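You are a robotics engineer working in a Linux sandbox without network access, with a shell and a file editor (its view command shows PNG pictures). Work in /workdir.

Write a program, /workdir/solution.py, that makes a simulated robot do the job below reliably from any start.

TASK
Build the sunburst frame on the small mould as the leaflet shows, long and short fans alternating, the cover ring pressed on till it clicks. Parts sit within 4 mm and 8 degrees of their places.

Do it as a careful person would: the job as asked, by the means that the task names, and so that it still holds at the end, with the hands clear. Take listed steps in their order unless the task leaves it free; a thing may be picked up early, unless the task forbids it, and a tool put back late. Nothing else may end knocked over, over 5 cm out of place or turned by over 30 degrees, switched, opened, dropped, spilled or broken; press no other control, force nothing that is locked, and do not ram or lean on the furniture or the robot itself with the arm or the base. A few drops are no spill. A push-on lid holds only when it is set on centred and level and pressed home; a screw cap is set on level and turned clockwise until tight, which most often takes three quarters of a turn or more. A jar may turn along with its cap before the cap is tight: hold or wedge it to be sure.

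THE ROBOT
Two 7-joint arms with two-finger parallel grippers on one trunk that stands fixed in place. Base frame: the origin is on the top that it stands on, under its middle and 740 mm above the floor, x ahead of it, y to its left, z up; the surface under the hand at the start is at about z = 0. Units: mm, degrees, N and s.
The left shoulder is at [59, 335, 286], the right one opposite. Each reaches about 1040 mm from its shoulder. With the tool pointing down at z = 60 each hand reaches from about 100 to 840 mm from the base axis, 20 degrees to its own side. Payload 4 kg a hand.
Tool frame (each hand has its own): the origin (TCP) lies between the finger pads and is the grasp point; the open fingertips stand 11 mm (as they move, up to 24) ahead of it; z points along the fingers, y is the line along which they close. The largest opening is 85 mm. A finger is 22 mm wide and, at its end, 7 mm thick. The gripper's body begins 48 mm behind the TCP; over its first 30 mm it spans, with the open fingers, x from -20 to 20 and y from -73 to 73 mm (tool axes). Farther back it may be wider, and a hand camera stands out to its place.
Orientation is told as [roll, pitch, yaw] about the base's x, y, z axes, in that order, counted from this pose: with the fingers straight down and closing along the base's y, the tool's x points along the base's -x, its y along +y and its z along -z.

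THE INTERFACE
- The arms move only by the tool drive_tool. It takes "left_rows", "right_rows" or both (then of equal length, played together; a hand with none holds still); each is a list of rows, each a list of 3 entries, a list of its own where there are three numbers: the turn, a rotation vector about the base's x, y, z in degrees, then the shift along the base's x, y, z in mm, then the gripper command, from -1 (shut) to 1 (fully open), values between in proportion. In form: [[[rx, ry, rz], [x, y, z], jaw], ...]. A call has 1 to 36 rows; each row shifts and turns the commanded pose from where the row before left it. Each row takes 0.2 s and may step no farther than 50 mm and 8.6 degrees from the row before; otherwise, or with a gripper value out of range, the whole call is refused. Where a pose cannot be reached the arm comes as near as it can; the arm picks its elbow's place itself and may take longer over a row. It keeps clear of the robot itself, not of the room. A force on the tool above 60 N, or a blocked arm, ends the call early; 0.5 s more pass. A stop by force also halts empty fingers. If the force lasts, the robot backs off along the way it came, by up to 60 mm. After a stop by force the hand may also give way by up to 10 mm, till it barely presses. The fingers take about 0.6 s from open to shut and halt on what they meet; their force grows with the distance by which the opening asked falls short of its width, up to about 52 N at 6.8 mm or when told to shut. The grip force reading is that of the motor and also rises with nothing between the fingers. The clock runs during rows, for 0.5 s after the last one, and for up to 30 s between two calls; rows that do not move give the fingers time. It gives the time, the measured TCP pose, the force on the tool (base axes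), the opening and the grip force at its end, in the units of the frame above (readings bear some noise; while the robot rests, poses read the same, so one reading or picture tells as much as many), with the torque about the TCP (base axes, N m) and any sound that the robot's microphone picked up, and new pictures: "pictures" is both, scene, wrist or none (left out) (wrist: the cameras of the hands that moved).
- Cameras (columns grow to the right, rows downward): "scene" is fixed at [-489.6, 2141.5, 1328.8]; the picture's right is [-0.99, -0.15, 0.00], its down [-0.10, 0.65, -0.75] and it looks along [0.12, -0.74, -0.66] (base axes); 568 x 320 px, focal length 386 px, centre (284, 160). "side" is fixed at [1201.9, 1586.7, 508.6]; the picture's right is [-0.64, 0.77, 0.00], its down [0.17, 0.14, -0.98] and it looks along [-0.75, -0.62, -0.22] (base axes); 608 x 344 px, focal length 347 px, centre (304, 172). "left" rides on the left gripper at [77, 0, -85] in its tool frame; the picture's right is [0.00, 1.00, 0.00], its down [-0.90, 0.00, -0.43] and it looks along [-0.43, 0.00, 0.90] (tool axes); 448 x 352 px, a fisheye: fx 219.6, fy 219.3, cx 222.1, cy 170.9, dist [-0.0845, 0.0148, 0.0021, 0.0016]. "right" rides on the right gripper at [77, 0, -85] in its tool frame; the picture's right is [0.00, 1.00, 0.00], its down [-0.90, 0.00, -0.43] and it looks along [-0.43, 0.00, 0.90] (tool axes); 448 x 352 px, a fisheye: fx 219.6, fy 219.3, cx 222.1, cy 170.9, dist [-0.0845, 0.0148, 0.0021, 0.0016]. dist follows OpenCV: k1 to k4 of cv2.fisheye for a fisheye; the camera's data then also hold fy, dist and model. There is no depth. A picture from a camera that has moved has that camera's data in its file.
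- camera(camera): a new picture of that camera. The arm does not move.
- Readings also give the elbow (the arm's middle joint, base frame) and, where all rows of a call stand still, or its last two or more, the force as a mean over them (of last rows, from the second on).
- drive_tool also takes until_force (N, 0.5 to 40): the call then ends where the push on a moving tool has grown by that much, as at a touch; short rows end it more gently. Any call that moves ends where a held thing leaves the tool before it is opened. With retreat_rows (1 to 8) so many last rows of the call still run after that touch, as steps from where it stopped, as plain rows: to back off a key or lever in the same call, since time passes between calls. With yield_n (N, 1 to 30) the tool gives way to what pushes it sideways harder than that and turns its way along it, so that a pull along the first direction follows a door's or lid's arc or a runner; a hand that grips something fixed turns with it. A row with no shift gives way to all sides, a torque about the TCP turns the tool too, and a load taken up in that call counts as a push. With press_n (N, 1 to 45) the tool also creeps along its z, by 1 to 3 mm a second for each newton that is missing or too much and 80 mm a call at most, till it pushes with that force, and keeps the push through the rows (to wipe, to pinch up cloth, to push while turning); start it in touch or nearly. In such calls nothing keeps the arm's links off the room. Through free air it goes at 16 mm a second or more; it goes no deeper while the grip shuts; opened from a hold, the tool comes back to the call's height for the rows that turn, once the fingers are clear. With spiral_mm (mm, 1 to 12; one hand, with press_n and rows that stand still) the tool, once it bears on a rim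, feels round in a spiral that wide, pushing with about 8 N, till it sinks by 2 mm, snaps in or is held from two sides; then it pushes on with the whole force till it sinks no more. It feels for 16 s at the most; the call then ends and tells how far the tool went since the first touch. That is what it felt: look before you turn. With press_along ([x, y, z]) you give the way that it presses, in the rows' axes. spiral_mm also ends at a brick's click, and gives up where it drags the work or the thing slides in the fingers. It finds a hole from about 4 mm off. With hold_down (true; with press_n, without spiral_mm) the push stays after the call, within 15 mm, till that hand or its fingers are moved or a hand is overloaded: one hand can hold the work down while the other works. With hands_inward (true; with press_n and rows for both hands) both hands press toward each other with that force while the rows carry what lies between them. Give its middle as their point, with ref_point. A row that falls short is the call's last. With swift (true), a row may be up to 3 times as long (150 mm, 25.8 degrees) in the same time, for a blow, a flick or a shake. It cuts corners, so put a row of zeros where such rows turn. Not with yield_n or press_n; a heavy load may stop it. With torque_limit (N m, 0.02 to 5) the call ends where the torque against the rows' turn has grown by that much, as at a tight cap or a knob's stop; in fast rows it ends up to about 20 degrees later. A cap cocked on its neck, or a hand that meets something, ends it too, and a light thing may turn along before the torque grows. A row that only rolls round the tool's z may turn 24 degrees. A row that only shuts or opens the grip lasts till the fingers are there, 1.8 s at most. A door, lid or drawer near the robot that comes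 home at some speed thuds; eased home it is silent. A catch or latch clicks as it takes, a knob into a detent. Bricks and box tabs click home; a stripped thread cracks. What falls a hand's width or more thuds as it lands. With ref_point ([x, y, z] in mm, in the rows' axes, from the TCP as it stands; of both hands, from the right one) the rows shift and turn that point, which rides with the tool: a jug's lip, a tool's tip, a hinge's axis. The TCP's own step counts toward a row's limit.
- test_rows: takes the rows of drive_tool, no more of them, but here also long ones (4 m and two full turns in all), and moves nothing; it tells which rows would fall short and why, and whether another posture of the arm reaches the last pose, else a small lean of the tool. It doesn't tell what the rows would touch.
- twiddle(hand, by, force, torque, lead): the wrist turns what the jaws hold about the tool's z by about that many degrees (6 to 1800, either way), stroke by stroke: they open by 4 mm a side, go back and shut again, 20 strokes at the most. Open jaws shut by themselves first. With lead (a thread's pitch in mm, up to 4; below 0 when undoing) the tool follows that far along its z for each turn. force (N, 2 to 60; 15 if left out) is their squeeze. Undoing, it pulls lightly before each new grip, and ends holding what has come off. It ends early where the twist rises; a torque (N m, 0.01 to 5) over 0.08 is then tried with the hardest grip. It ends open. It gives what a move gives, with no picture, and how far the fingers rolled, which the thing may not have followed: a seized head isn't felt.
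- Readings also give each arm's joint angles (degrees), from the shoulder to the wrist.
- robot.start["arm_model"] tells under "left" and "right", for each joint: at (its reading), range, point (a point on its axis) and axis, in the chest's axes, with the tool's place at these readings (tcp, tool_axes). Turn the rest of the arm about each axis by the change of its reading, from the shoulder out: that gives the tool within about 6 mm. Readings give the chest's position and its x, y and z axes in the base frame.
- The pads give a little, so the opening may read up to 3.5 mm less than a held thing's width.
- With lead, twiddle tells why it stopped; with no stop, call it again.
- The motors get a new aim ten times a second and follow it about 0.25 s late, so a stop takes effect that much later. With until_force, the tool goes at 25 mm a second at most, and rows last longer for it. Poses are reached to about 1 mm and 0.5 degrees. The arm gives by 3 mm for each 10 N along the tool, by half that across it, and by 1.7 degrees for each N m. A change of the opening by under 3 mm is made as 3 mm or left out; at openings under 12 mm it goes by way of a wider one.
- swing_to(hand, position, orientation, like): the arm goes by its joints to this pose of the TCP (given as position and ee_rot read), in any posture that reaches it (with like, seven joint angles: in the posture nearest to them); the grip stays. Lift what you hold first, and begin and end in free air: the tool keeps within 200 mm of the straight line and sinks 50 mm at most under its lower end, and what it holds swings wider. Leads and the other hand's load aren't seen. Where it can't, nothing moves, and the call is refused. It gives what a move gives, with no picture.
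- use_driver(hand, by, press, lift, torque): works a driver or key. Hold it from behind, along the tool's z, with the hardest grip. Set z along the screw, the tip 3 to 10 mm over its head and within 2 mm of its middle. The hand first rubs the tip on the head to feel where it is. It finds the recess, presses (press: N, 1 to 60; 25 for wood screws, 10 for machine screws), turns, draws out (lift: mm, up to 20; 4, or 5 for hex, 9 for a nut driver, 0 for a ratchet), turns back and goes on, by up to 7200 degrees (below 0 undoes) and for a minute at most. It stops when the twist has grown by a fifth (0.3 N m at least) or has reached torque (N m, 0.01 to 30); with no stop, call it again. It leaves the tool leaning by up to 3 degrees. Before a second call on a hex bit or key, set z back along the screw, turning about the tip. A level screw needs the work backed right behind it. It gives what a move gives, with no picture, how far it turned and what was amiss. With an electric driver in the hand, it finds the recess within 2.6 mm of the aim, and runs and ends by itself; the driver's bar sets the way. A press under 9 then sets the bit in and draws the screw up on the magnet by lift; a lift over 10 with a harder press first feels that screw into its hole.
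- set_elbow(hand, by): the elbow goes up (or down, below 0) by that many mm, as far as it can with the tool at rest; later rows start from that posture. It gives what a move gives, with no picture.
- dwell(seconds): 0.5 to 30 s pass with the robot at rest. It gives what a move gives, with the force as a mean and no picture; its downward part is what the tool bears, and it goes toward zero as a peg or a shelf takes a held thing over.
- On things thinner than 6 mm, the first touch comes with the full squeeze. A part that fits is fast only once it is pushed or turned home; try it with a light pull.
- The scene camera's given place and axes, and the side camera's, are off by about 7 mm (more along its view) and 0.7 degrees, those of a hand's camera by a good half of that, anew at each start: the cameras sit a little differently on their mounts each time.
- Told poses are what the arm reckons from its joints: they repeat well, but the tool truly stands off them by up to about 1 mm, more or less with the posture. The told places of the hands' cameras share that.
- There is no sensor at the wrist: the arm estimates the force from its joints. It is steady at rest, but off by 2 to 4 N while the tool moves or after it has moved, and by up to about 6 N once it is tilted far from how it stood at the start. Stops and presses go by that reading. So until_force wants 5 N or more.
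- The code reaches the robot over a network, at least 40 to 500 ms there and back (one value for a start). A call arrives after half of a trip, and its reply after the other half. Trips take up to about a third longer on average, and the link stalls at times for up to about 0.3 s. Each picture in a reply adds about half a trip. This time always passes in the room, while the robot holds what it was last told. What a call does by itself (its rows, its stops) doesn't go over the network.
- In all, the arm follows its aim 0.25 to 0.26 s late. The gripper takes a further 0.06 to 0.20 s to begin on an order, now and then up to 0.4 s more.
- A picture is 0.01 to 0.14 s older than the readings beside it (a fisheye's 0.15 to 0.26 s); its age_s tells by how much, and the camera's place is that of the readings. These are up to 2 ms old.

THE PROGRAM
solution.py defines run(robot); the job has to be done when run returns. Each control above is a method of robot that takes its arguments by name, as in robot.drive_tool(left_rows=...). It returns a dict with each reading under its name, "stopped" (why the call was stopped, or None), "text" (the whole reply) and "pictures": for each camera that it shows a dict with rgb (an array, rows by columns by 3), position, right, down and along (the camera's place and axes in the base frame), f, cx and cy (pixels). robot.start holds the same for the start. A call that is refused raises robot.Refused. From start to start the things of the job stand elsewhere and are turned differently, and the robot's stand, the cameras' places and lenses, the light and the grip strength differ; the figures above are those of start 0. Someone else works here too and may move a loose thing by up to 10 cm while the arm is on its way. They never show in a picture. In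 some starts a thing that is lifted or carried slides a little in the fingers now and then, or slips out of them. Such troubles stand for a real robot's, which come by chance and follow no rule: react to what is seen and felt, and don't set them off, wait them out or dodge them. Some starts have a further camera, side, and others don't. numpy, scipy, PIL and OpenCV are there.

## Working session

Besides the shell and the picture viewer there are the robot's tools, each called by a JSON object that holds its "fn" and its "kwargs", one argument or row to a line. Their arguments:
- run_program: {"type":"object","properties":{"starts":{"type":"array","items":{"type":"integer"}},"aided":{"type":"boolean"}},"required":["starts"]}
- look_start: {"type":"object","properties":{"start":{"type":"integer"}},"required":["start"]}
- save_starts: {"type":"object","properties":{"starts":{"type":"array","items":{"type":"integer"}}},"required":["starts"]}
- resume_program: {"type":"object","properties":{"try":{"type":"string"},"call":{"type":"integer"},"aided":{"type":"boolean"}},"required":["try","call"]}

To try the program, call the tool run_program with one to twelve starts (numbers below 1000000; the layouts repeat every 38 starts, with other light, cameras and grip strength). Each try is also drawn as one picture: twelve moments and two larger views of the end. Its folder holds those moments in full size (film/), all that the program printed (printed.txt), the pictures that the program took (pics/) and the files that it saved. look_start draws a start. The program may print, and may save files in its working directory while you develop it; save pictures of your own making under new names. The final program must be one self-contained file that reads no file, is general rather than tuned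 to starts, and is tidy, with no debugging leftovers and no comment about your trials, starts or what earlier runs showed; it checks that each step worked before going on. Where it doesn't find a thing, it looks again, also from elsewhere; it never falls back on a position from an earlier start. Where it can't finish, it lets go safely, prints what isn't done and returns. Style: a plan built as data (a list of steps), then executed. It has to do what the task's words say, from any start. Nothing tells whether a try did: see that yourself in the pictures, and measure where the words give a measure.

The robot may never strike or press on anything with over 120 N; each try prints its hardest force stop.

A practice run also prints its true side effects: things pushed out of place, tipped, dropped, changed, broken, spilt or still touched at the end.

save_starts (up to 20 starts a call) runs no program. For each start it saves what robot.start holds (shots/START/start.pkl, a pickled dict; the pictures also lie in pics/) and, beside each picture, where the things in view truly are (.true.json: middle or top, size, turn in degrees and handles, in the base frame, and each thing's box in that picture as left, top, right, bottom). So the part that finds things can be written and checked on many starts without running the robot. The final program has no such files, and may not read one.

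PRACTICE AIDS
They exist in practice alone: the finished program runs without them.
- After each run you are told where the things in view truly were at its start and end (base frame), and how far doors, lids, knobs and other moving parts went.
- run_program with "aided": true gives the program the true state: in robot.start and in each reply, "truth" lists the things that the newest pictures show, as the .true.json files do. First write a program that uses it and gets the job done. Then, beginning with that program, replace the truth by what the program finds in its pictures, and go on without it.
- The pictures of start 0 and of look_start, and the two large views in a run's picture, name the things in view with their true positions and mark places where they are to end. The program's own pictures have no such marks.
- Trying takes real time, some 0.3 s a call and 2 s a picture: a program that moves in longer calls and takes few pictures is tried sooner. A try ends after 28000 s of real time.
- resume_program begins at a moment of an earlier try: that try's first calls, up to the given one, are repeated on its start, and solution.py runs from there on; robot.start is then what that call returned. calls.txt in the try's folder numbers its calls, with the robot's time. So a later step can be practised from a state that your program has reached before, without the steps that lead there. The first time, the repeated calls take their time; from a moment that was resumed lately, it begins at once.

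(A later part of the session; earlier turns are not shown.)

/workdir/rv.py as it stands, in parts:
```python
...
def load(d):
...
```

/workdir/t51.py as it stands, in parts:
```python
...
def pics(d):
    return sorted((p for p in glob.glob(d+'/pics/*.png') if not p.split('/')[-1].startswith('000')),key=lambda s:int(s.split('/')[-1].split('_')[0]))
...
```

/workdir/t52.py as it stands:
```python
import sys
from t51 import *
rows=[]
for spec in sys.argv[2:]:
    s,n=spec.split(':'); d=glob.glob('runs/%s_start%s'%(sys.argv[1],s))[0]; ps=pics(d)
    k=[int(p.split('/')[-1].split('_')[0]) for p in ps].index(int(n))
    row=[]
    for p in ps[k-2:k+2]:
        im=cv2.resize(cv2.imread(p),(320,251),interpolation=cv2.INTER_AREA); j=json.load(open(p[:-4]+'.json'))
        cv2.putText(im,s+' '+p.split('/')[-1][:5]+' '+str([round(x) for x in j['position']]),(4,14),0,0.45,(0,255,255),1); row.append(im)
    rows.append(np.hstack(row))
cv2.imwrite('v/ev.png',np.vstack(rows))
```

View /workdir/v/top037.png

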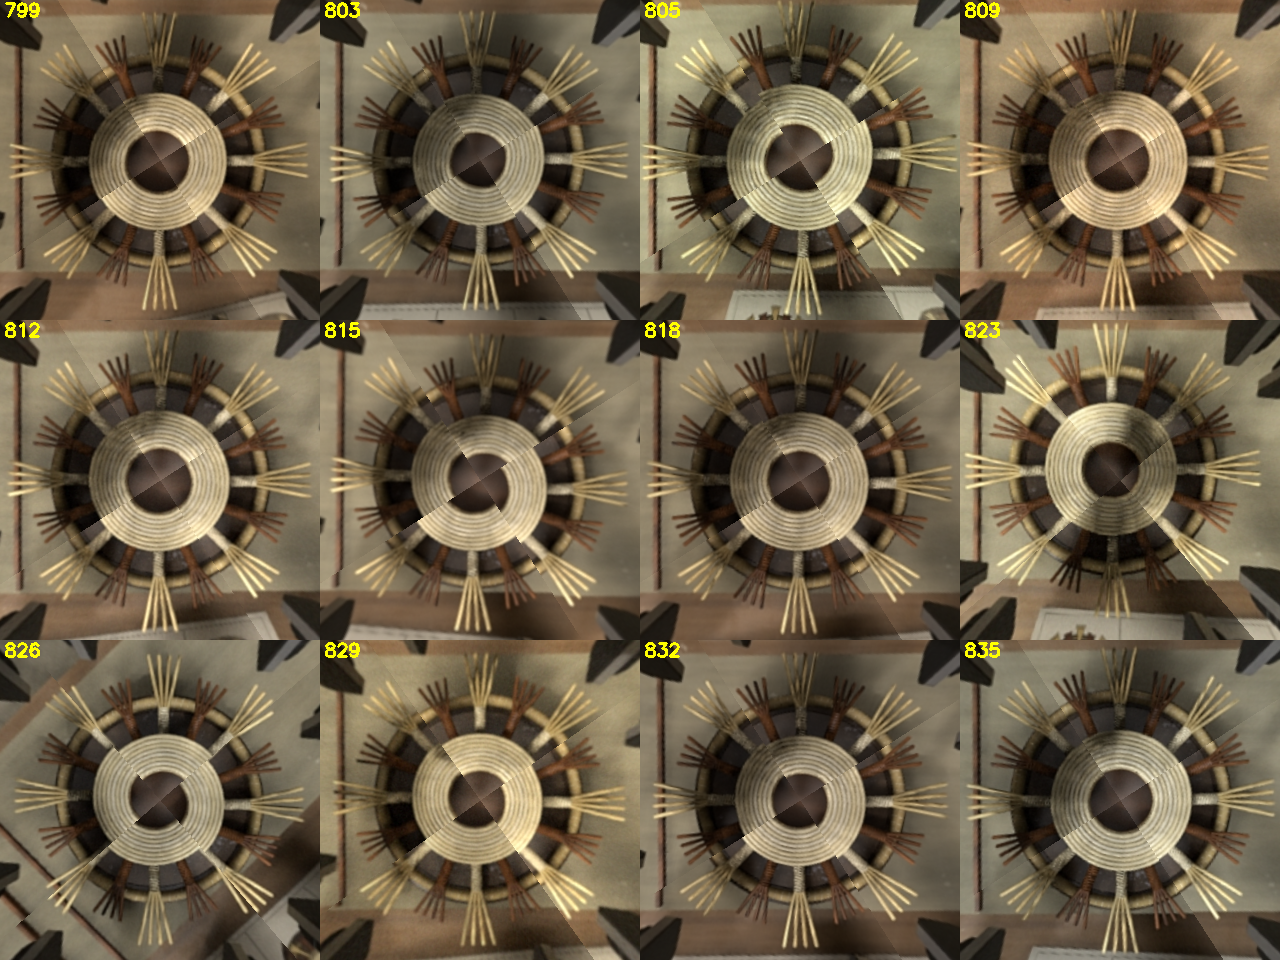

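```bash
cd /workdir && python3 t52.py 037 826:77 826:180 826:443 835:416 && python3 - <<'E'
from t51 import *
for s,lo,hi in (('826',60,100),('826',160,200),('826',420,470),('799',380,480),('835',395,450)):
    print(s,[(p.split('/')[-1][:5],*[round(x) for x in json.load(open(p[:-4]+'.json'))['position']]) for p in pics('runs/037_start'+s) if lo<int(p.split('/')[-1][:3])<hi])
E
```

```text
826 [('063_r', 711, -214, 279), ('066_r', 795, -296, 154), ('077_r', 755, -161, 359), ('079_r', 772, -257, 359), ('081_r', 696, -206, 359), ('084_r', 710, -221, 284), ('086_r', 798, -304, 153), ('093_r', 589, -50, 194)]
826 [('164_l', 450, 292, 219), ('166_l', 495, 248, 155), ('176_l', 518, 198, 284), ('178_l', 518, 98, 284), ('180_l', 442, 148, 284), ('183_l', 318, 98, 259), ('185_l', 483, 209, 212), ('187_l', 475, 268, 213), ('189_l', 492, 149, 212), ('191_l', 538, 214, 150)]
826 [('422_r', 296, 274, 218), ('424_r', 313, 245, 144), ('431_r', 474, 32, 187), ('439_l', 424, 379, 284), ('441_l', 413, 245, 285), ('443_l', 425, 296, 285), ('446_l', 482, 26, 266), ('448_l', 473, 32, 266), ('450_l', 467, 24, 266), ('452_l', 476, 16, 266), ('456_r', 297, 273, 219), ('458_r', 306, 250, 155), ('465_r', 478, 18, 196)]
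799 [('381_l', 565, -18, 246), ('383_l', 729, 319, 219), ('385_l', 728, 260, 155), ('391_l', 559, -16, 197), ('399_l', 561, -13, 246), ('401_l', 566, -19, 266), ('403_l', 555, -13, 267), ('405_l', 549, -23, 266), ('407_l', 557, -31, 266), ('409_l', 570, -57, 252), ('411_l', 517, -82, 252), ('413_l', 602, -16, 252), ('416_l', 561, -29, 204), ('426_l', 518, 318, 221), ('428_l', 519, 257, 154), ('435_l', 558, -28, 196), ('442_l', 560, -29, 247), ('445_l', 565, -21, 266), ('447_l', 556, -13, 267), ('449_l', 550, -22, 266), ('451_l', 558, -29, 266), ('456_r', 712, -193, 238), ('458_r', 776, -223, 157), ('464_r', 536, 21, 256), ('466_r', 646, -37, 214), ('473_r', 581, -11, 266), ('475_r', 558, -13, 266), ('478_r', 549, -21, 266)]
835 [('399_l', 556, -11, 246), ('401_l', 562, -17, 266), ('403_l', 553, -10, 266), ('405_l', 547, -20, 266), ('407_l', 556, -26, 266), ('411_r', 709, -202, 231), ('414_r', 774, -221, 157), ('416_r', 781, -158, 304), ('418_r', 786, -256, 304), ('420_r', 711, -206, 304), ('422_r', 556, -11, 266), ('424_r', 546, -15, 267), ('426_r', 552, -26, 266), ('428_r', 562, -20, 266), ('431_r', 611, -19, 253), ('433_r', 611, -79, 252), ('435_r', 587, 28, 252), ('437_r', 566, -20, 205), ('448_r', 423, 176, 221)]
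```

View /workdir/v/ev.png

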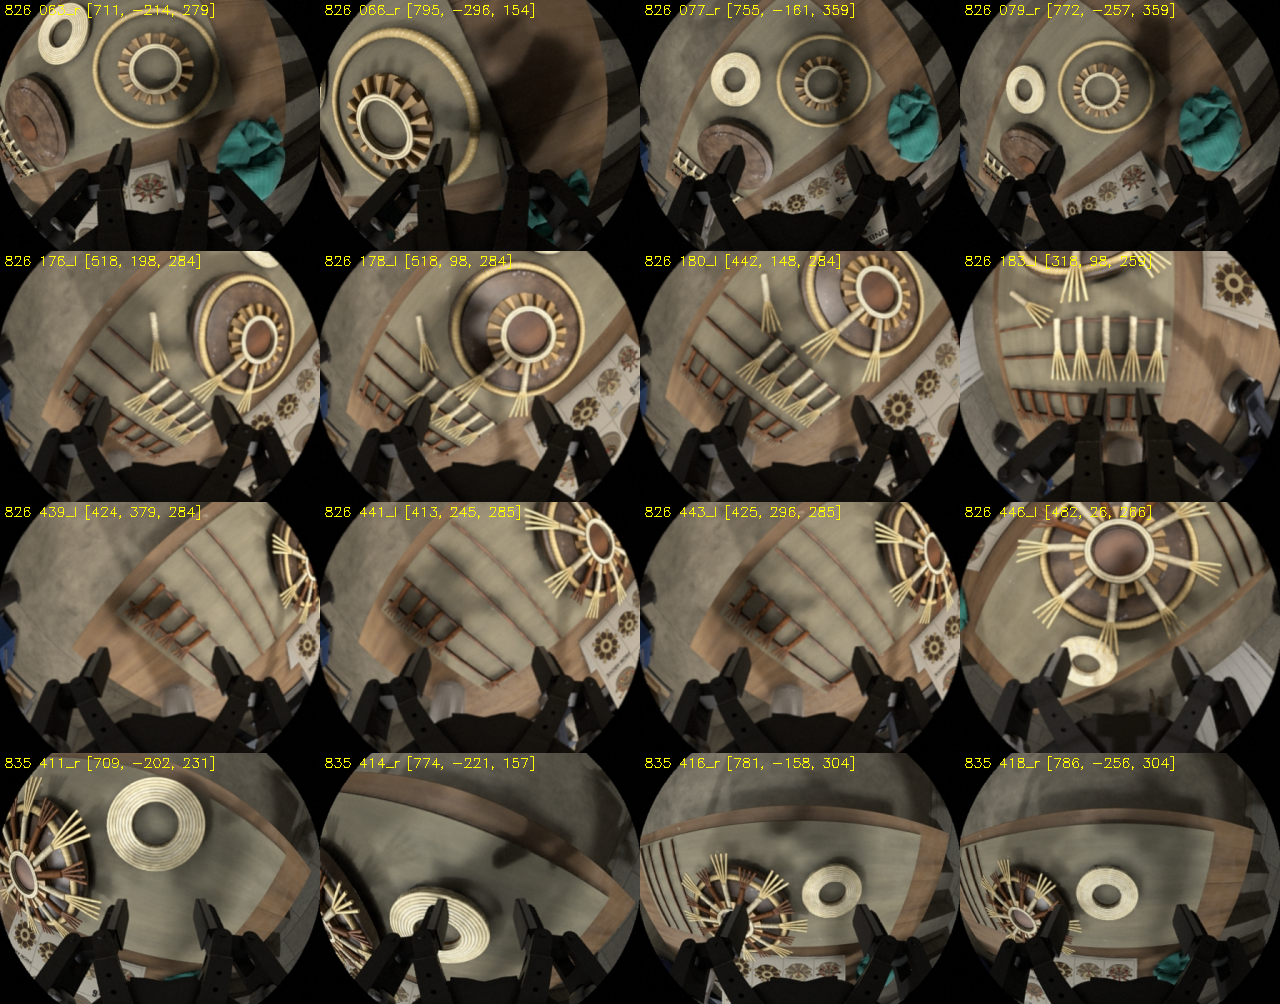

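```bash
cd /workdir && sed -n 58,76p runs/037_start826/calls.txt | tr '\n' ';'; echo; sed -n 58,76p runs/036_start790/calls.txt | tr '\n' ';'; echo; sed -n 58,76p runs/037_start803/calls.txt | tr '\n' ';'; echo; for f in $(grep -l "put hoop" runs/03[0-5]_*/log.txt); do awk -v f=$f '/^take hoop/{t=1} /^find slotted/{t=0} t&&/\*\* setback/{print f": "$0}' $f | cut -c1-170; done
```

```text
58 134.1 s drive_tool;59 134.2 s camera;60 136.1 s drive_tool;61 136.3 s camera;62 138.2 s drive_tool;63 138.3 s camera;64 142.8 s drive_tool;65 142.9 s camera;66 145.8 s drive_tool;67 145.9 s camera;68 147.0 s drive_tool;69 149.5 s drive_tool;70 150.9 s drive_tool;71 152.4 s drive_tool;72 156.4 s drive_tool;73 156.6 s camera;74 157.7 s drive_tool;75 161.7 s drive_tool;76 163.0 s drive_tool;
58 136.5 s drive_tool;59 136.7 s camera;60 138.7 s drive_tool;61 139.1 s camera;62 141.1 s drive_tool;63 141.3 s camera;64 145.9 s drive_tool;65 146.1 s camera;66 149.1 s drive_tool;67 149.3 s camera;68 150.7 s drive_tool;69 153.2 s drive_tool;70 154.7 s drive_tool;71 156.3 s drive_tool;72 158.2 s drive_tool;73 159.6 s drive_tool;74 161.2 s drive_tool;75 163.9 s drive_tool;76 164.1 s camera;
58 141.2 s drive_tool;59 142.6 s drive_tool;60 144.2 s drive_tool;61 145.3 s drive_tool;62 147.9 s drive_tool;63 148.1 s camera;64 151.9 s drive_tool;65 152.1 s camera;66 154.4 s drive_tool;67 154.7 s camera;68 156.0 s drive_tool;69 158.6 s drive_tool;70 160.1 s drive_tool;71 161.7 s drive_tool;72 165.7 s drive_tool;73 165.9 s camera;74 167.2 s drive_tool;75 172.5 s drive_tool;76 173.9 s drive_tool;
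runs/031_start507/log.txt:   ** setback stopped in row 4 (right hand): the held thing left the tool; the commanded pose is now the measured one
```

```bash
cd /workdir && sed -n 48,59p runs/037_start826/calls.txt | tr '\n' ';'; echo; sed -n 48,59p runs/036_start790/calls.txt | tr '\n' ';'; echo; cat > solution.py <<'E'
def run(robot):
    s = robot.start
    print({k: s.get(k) for k in ("time", "stopped", "heard", "right_position", "right_opening")})
E
```

```text
48 117.8 s camera;49 120.5 s drive_tool;50 120.7 s camera;51 121.8 s drive_tool;52 124.3 s drive_tool;53 125.7 s drive_tool;54 127.2 s drive_tool;55 128.6 s drive_tool;56 130.0 s drive_tool;57 131.4 s drive_tool;58 134.1 s drive_tool;59 134.2 s camera;
48 118.8 s camera;49 121.8 s drive_tool;50 122.1 s camera;51 123.3 s drive_tool;52 125.9 s drive_tool;53 127.4 s drive_tool;54 129.0 s drive_tool;55 130.5 s drive_tool;56 132.1 s drive_tool;57 133.6 s drive_tool;58 136.5 s drive_tool;59 136.7 s camera;
```

{"fn": "resume_program", "kwargs": {
  "try": "037_start826",
  "call": 55
}}

```text
start 826: the program ran to its end; ended at 129 s after 0 calls; force stops 0; side effects: none; picture: runs/038_start826/film.png
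truly, at the start (base frame, mm): outer hoop middle [686.0, -222.0, 15.0], turned 135.0 degrees; slotted ring middle [686.0, -222.0, 18.0], turned 135.0 degrees; long ray fan middle [432.0, 313.0, 22.0], turned 135.0 degrees; long ray fan middle [403.0, 283.0, 22.0], turned 135.0 degrees; long ray fan middle [373.0, 253.0, 22.0], turned 135.0 degrees; long ray fan middle [343.0, 224.0, 22.0], turned 135.0 degrees; long ray fan middle [314.0, 194.0, 22.0], turned 135.0 degrees; long ray fan middle [284.0, 164.0, 22.0], turned 135.0 degrees; long ray fan middle [254.0, 135.0, 22.0], turned 135.0 degrees; long ray fan middle [225.0, 105.0, 22.0], turned 135.0 degrees; short ray fan middle [340.0, 405.0, 22.0], turned 135.0 degrees; short ray fan middle [311.0, 375.0, 22.0], turned 135.0 degrees; short ray fan middle [281.0, 345.0, 22.0], turned 135.0 degrees; short ray fan middle [251.0, 316.0, 22.0], turned 135.0 degrees; short ray fan middle [222.0, 286.0, 22.0], turned 135.0 degrees; short ray fan middle [192.0, 256.0, 22.0], turned 135.0 degrees
truly, at the end (base frame, mm): outer hoop middle [689.0, -231.0, 15.0], turned 134.0 degrees; slotted ring middle [686.0, -222.0, 18.0], turned 135.0 degrees; long ray fan middle [432.0, 313.0, 22.0], turned 135.0 degrees; long ray fan middle [403.0, 283.0, 22.0], turned 135.0 degrees; long ray fan middle [373.0, 253.0, 22.0], turned 135.0 degrees; long ray fan middle [343.0, 224.0, 22.0], turned 135.0 degrees; long ray fan middle [314.0, 194.0, 22.0], turned 135.0 degrees; long ray fan middle [284.0, 164.0, 22.0], turned 135.0 degrees; long ray fan middle [254.0, 135.0, 22.0], turned 135.0 degrees; long ray fan middle [225.0, 105.0, 22.0], turned 135.0 degrees; short ray fan middle [340.0, 405.0, 22.0], turned 135.0 degrees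; short ray fan middle [311.0, 375.0, 22.0], turned 135.0 degrees; short ray fan middle [281.0, 345.0, 22.0], turned 135.0 degrees; short ray fan middle [251.0, 316.0, 22.0], turned 135.0 degrees; short ray fan middle [222.0, 286.0, 22.0], turned 135.0 degrees; short ray fan middle [192.0, 256.0, 22.0], turned 135.0 degrees
{'time': 128.6, 'stopped': 'stopped in row 4 (right hand): the held thing left the tool; the commanded pose is now the measured one', 'heard': None, 'right_position': [712.8, -307.8, 130.4], 'right_opening': 0.0}
```

{"fn": "resume_program", "kwargs": {
  "try": "036_start790",
  "call": 55
}}

```text
start 790: the program ran to its end; ended at 131 s after 0 calls; force stops 0; side effects: none; picture: runs/039_start790/film.png
truly, at the start (base frame, mm): outer hoop middle [478.0, -342.0, 15.0], turned 90.0 degrees; slotted ring middle [478.0, -342.0, 18.0], turned 90.0 degrees; long ray fan middle [677.0, 215.0, 22.0], turned 90.0 degrees; long ray fan middle [635.0, 215.0, 22.0], turned 90.0 degrees; long ray fan middle [593.0, 215.0, 22.0], turned 90.0 degrees; long ray fan middle [551.0, 215.0, 22.0], turned 90.0 degrees; long ray fan middle [509.0, 215.0, 22.0], turned 90.0 degrees; long ray fan middle [467.0, 215.0, 22.0], turned 90.0 degrees; long ray fan middle [425.0, 215.0, 22.0], turned 90.0 degrees; long ray fan middle [383.0, 215.0, 22.0], turned 90.0 degrees; short ray fan middle [677.0, 346.0, 22.0], turned 90.0 degrees; short ray fan middle [635.0, 346.0, 22.0], turned 90.0 degrees; short ray fan middle [593.0, 346.0, 22.0], turned 90.0 degrees; short ray fan middle [551.0, 345.0, 22.0], turned 90.0 degrees; short ray fan middle [509.0, 345.0, 22.0], turned 90.0 degrees; short ray fan middle [467.0, 345.0, 22.0],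 turned 90.0 degrees
truly, at the end (base frame, mm): outer hoop middle [486.0, -359.0, 15.0], turned 90.0 degrees; slotted ring middle [478.0, -342.0, 18.0], turned 90.0 degrees; long ray fan middle [677.0, 215.0, 22.0], turned 90.0 degrees; long ray fan middle [635.0, 215.0, 22.0], turned 90.0 degrees; long ray fan middle [593.0, 215.0, 22.0], turned 90.0 degrees; long ray fan middle [551.0, 215.0, 22.0], turned 90.0 degrees; long ray fan middle [509.0, 215.0, 22.0], turned 90.0 degrees; long ray fan middle [467.0, 215.0, 22.0], turned 90.0 degrees; long ray fan middle [425.0, 215.0, 22.0], turned 90.0 degrees; long ray fan middle [383.0, 215.0, 22.0], turned 90.0 degrees; short ray fan middle [677.0, 346.0, 22.0], turned 90.0 degrees; short ray fan middle [635.0, 346.0, 22.0], turned 90.0 degrees; short ray fan middle [593.0, 346.0, 22.0], turned 90.0 degrees; short ray fan middle [551.0, 345.0, 22.0], turned 90.0 degrees; short ray fan middle [509.0, 345.0, 22.0], turned 90.0 degrees; short ray fan middle [467.0, 345.0, 22.0], turned 90.0 degrees
{'time': 130.5, 'stopped': 'stopped in row 5 (right hand): the held thing left the tool; the commanded pose is now the measured one', 'heard': None, 'right_position': [523.6, -392.5, 130.6], 'right_opening': 0.0}
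```

```bash
cd /workdir && cp solution_036.py solution.py && cmp solution.py runs/037_start835/solution.py && cmp solution.py runs/036_start760/solution.py && python3 -c "import solution; print(len(solution.PLAN), 'steps', callable(solution.run))" && wc -l solution.py && tail -22 solution.py
```

```text
27 steps True
1189 solution.py


def run(robot):
    """Works through the plan. After a setback it takes up the first step that is not done."""
    builder, setbacks, number = Builder(robot), Counter(), 0
    try:
        while number < len(PLAN):
            _, action, *arguments = PLAN[number]
            try:
                action(builder, *arguments)
                number += 1
            except Setback as setback:
                setbacks[number] += 1
                if setbacks[number] > RETRIES:
                    raise Unfinished(setback) from setback
                number = 0
        print("The sunburst frame is built.")
    except Unfinished as reason:
        print(f"Stopped: {reason}. Not done:", "; ".join(step[0] for step in PLAN[number:]))
    for arm in builder.arms.values():
        with suppress(Setback):
            arm.park()
```

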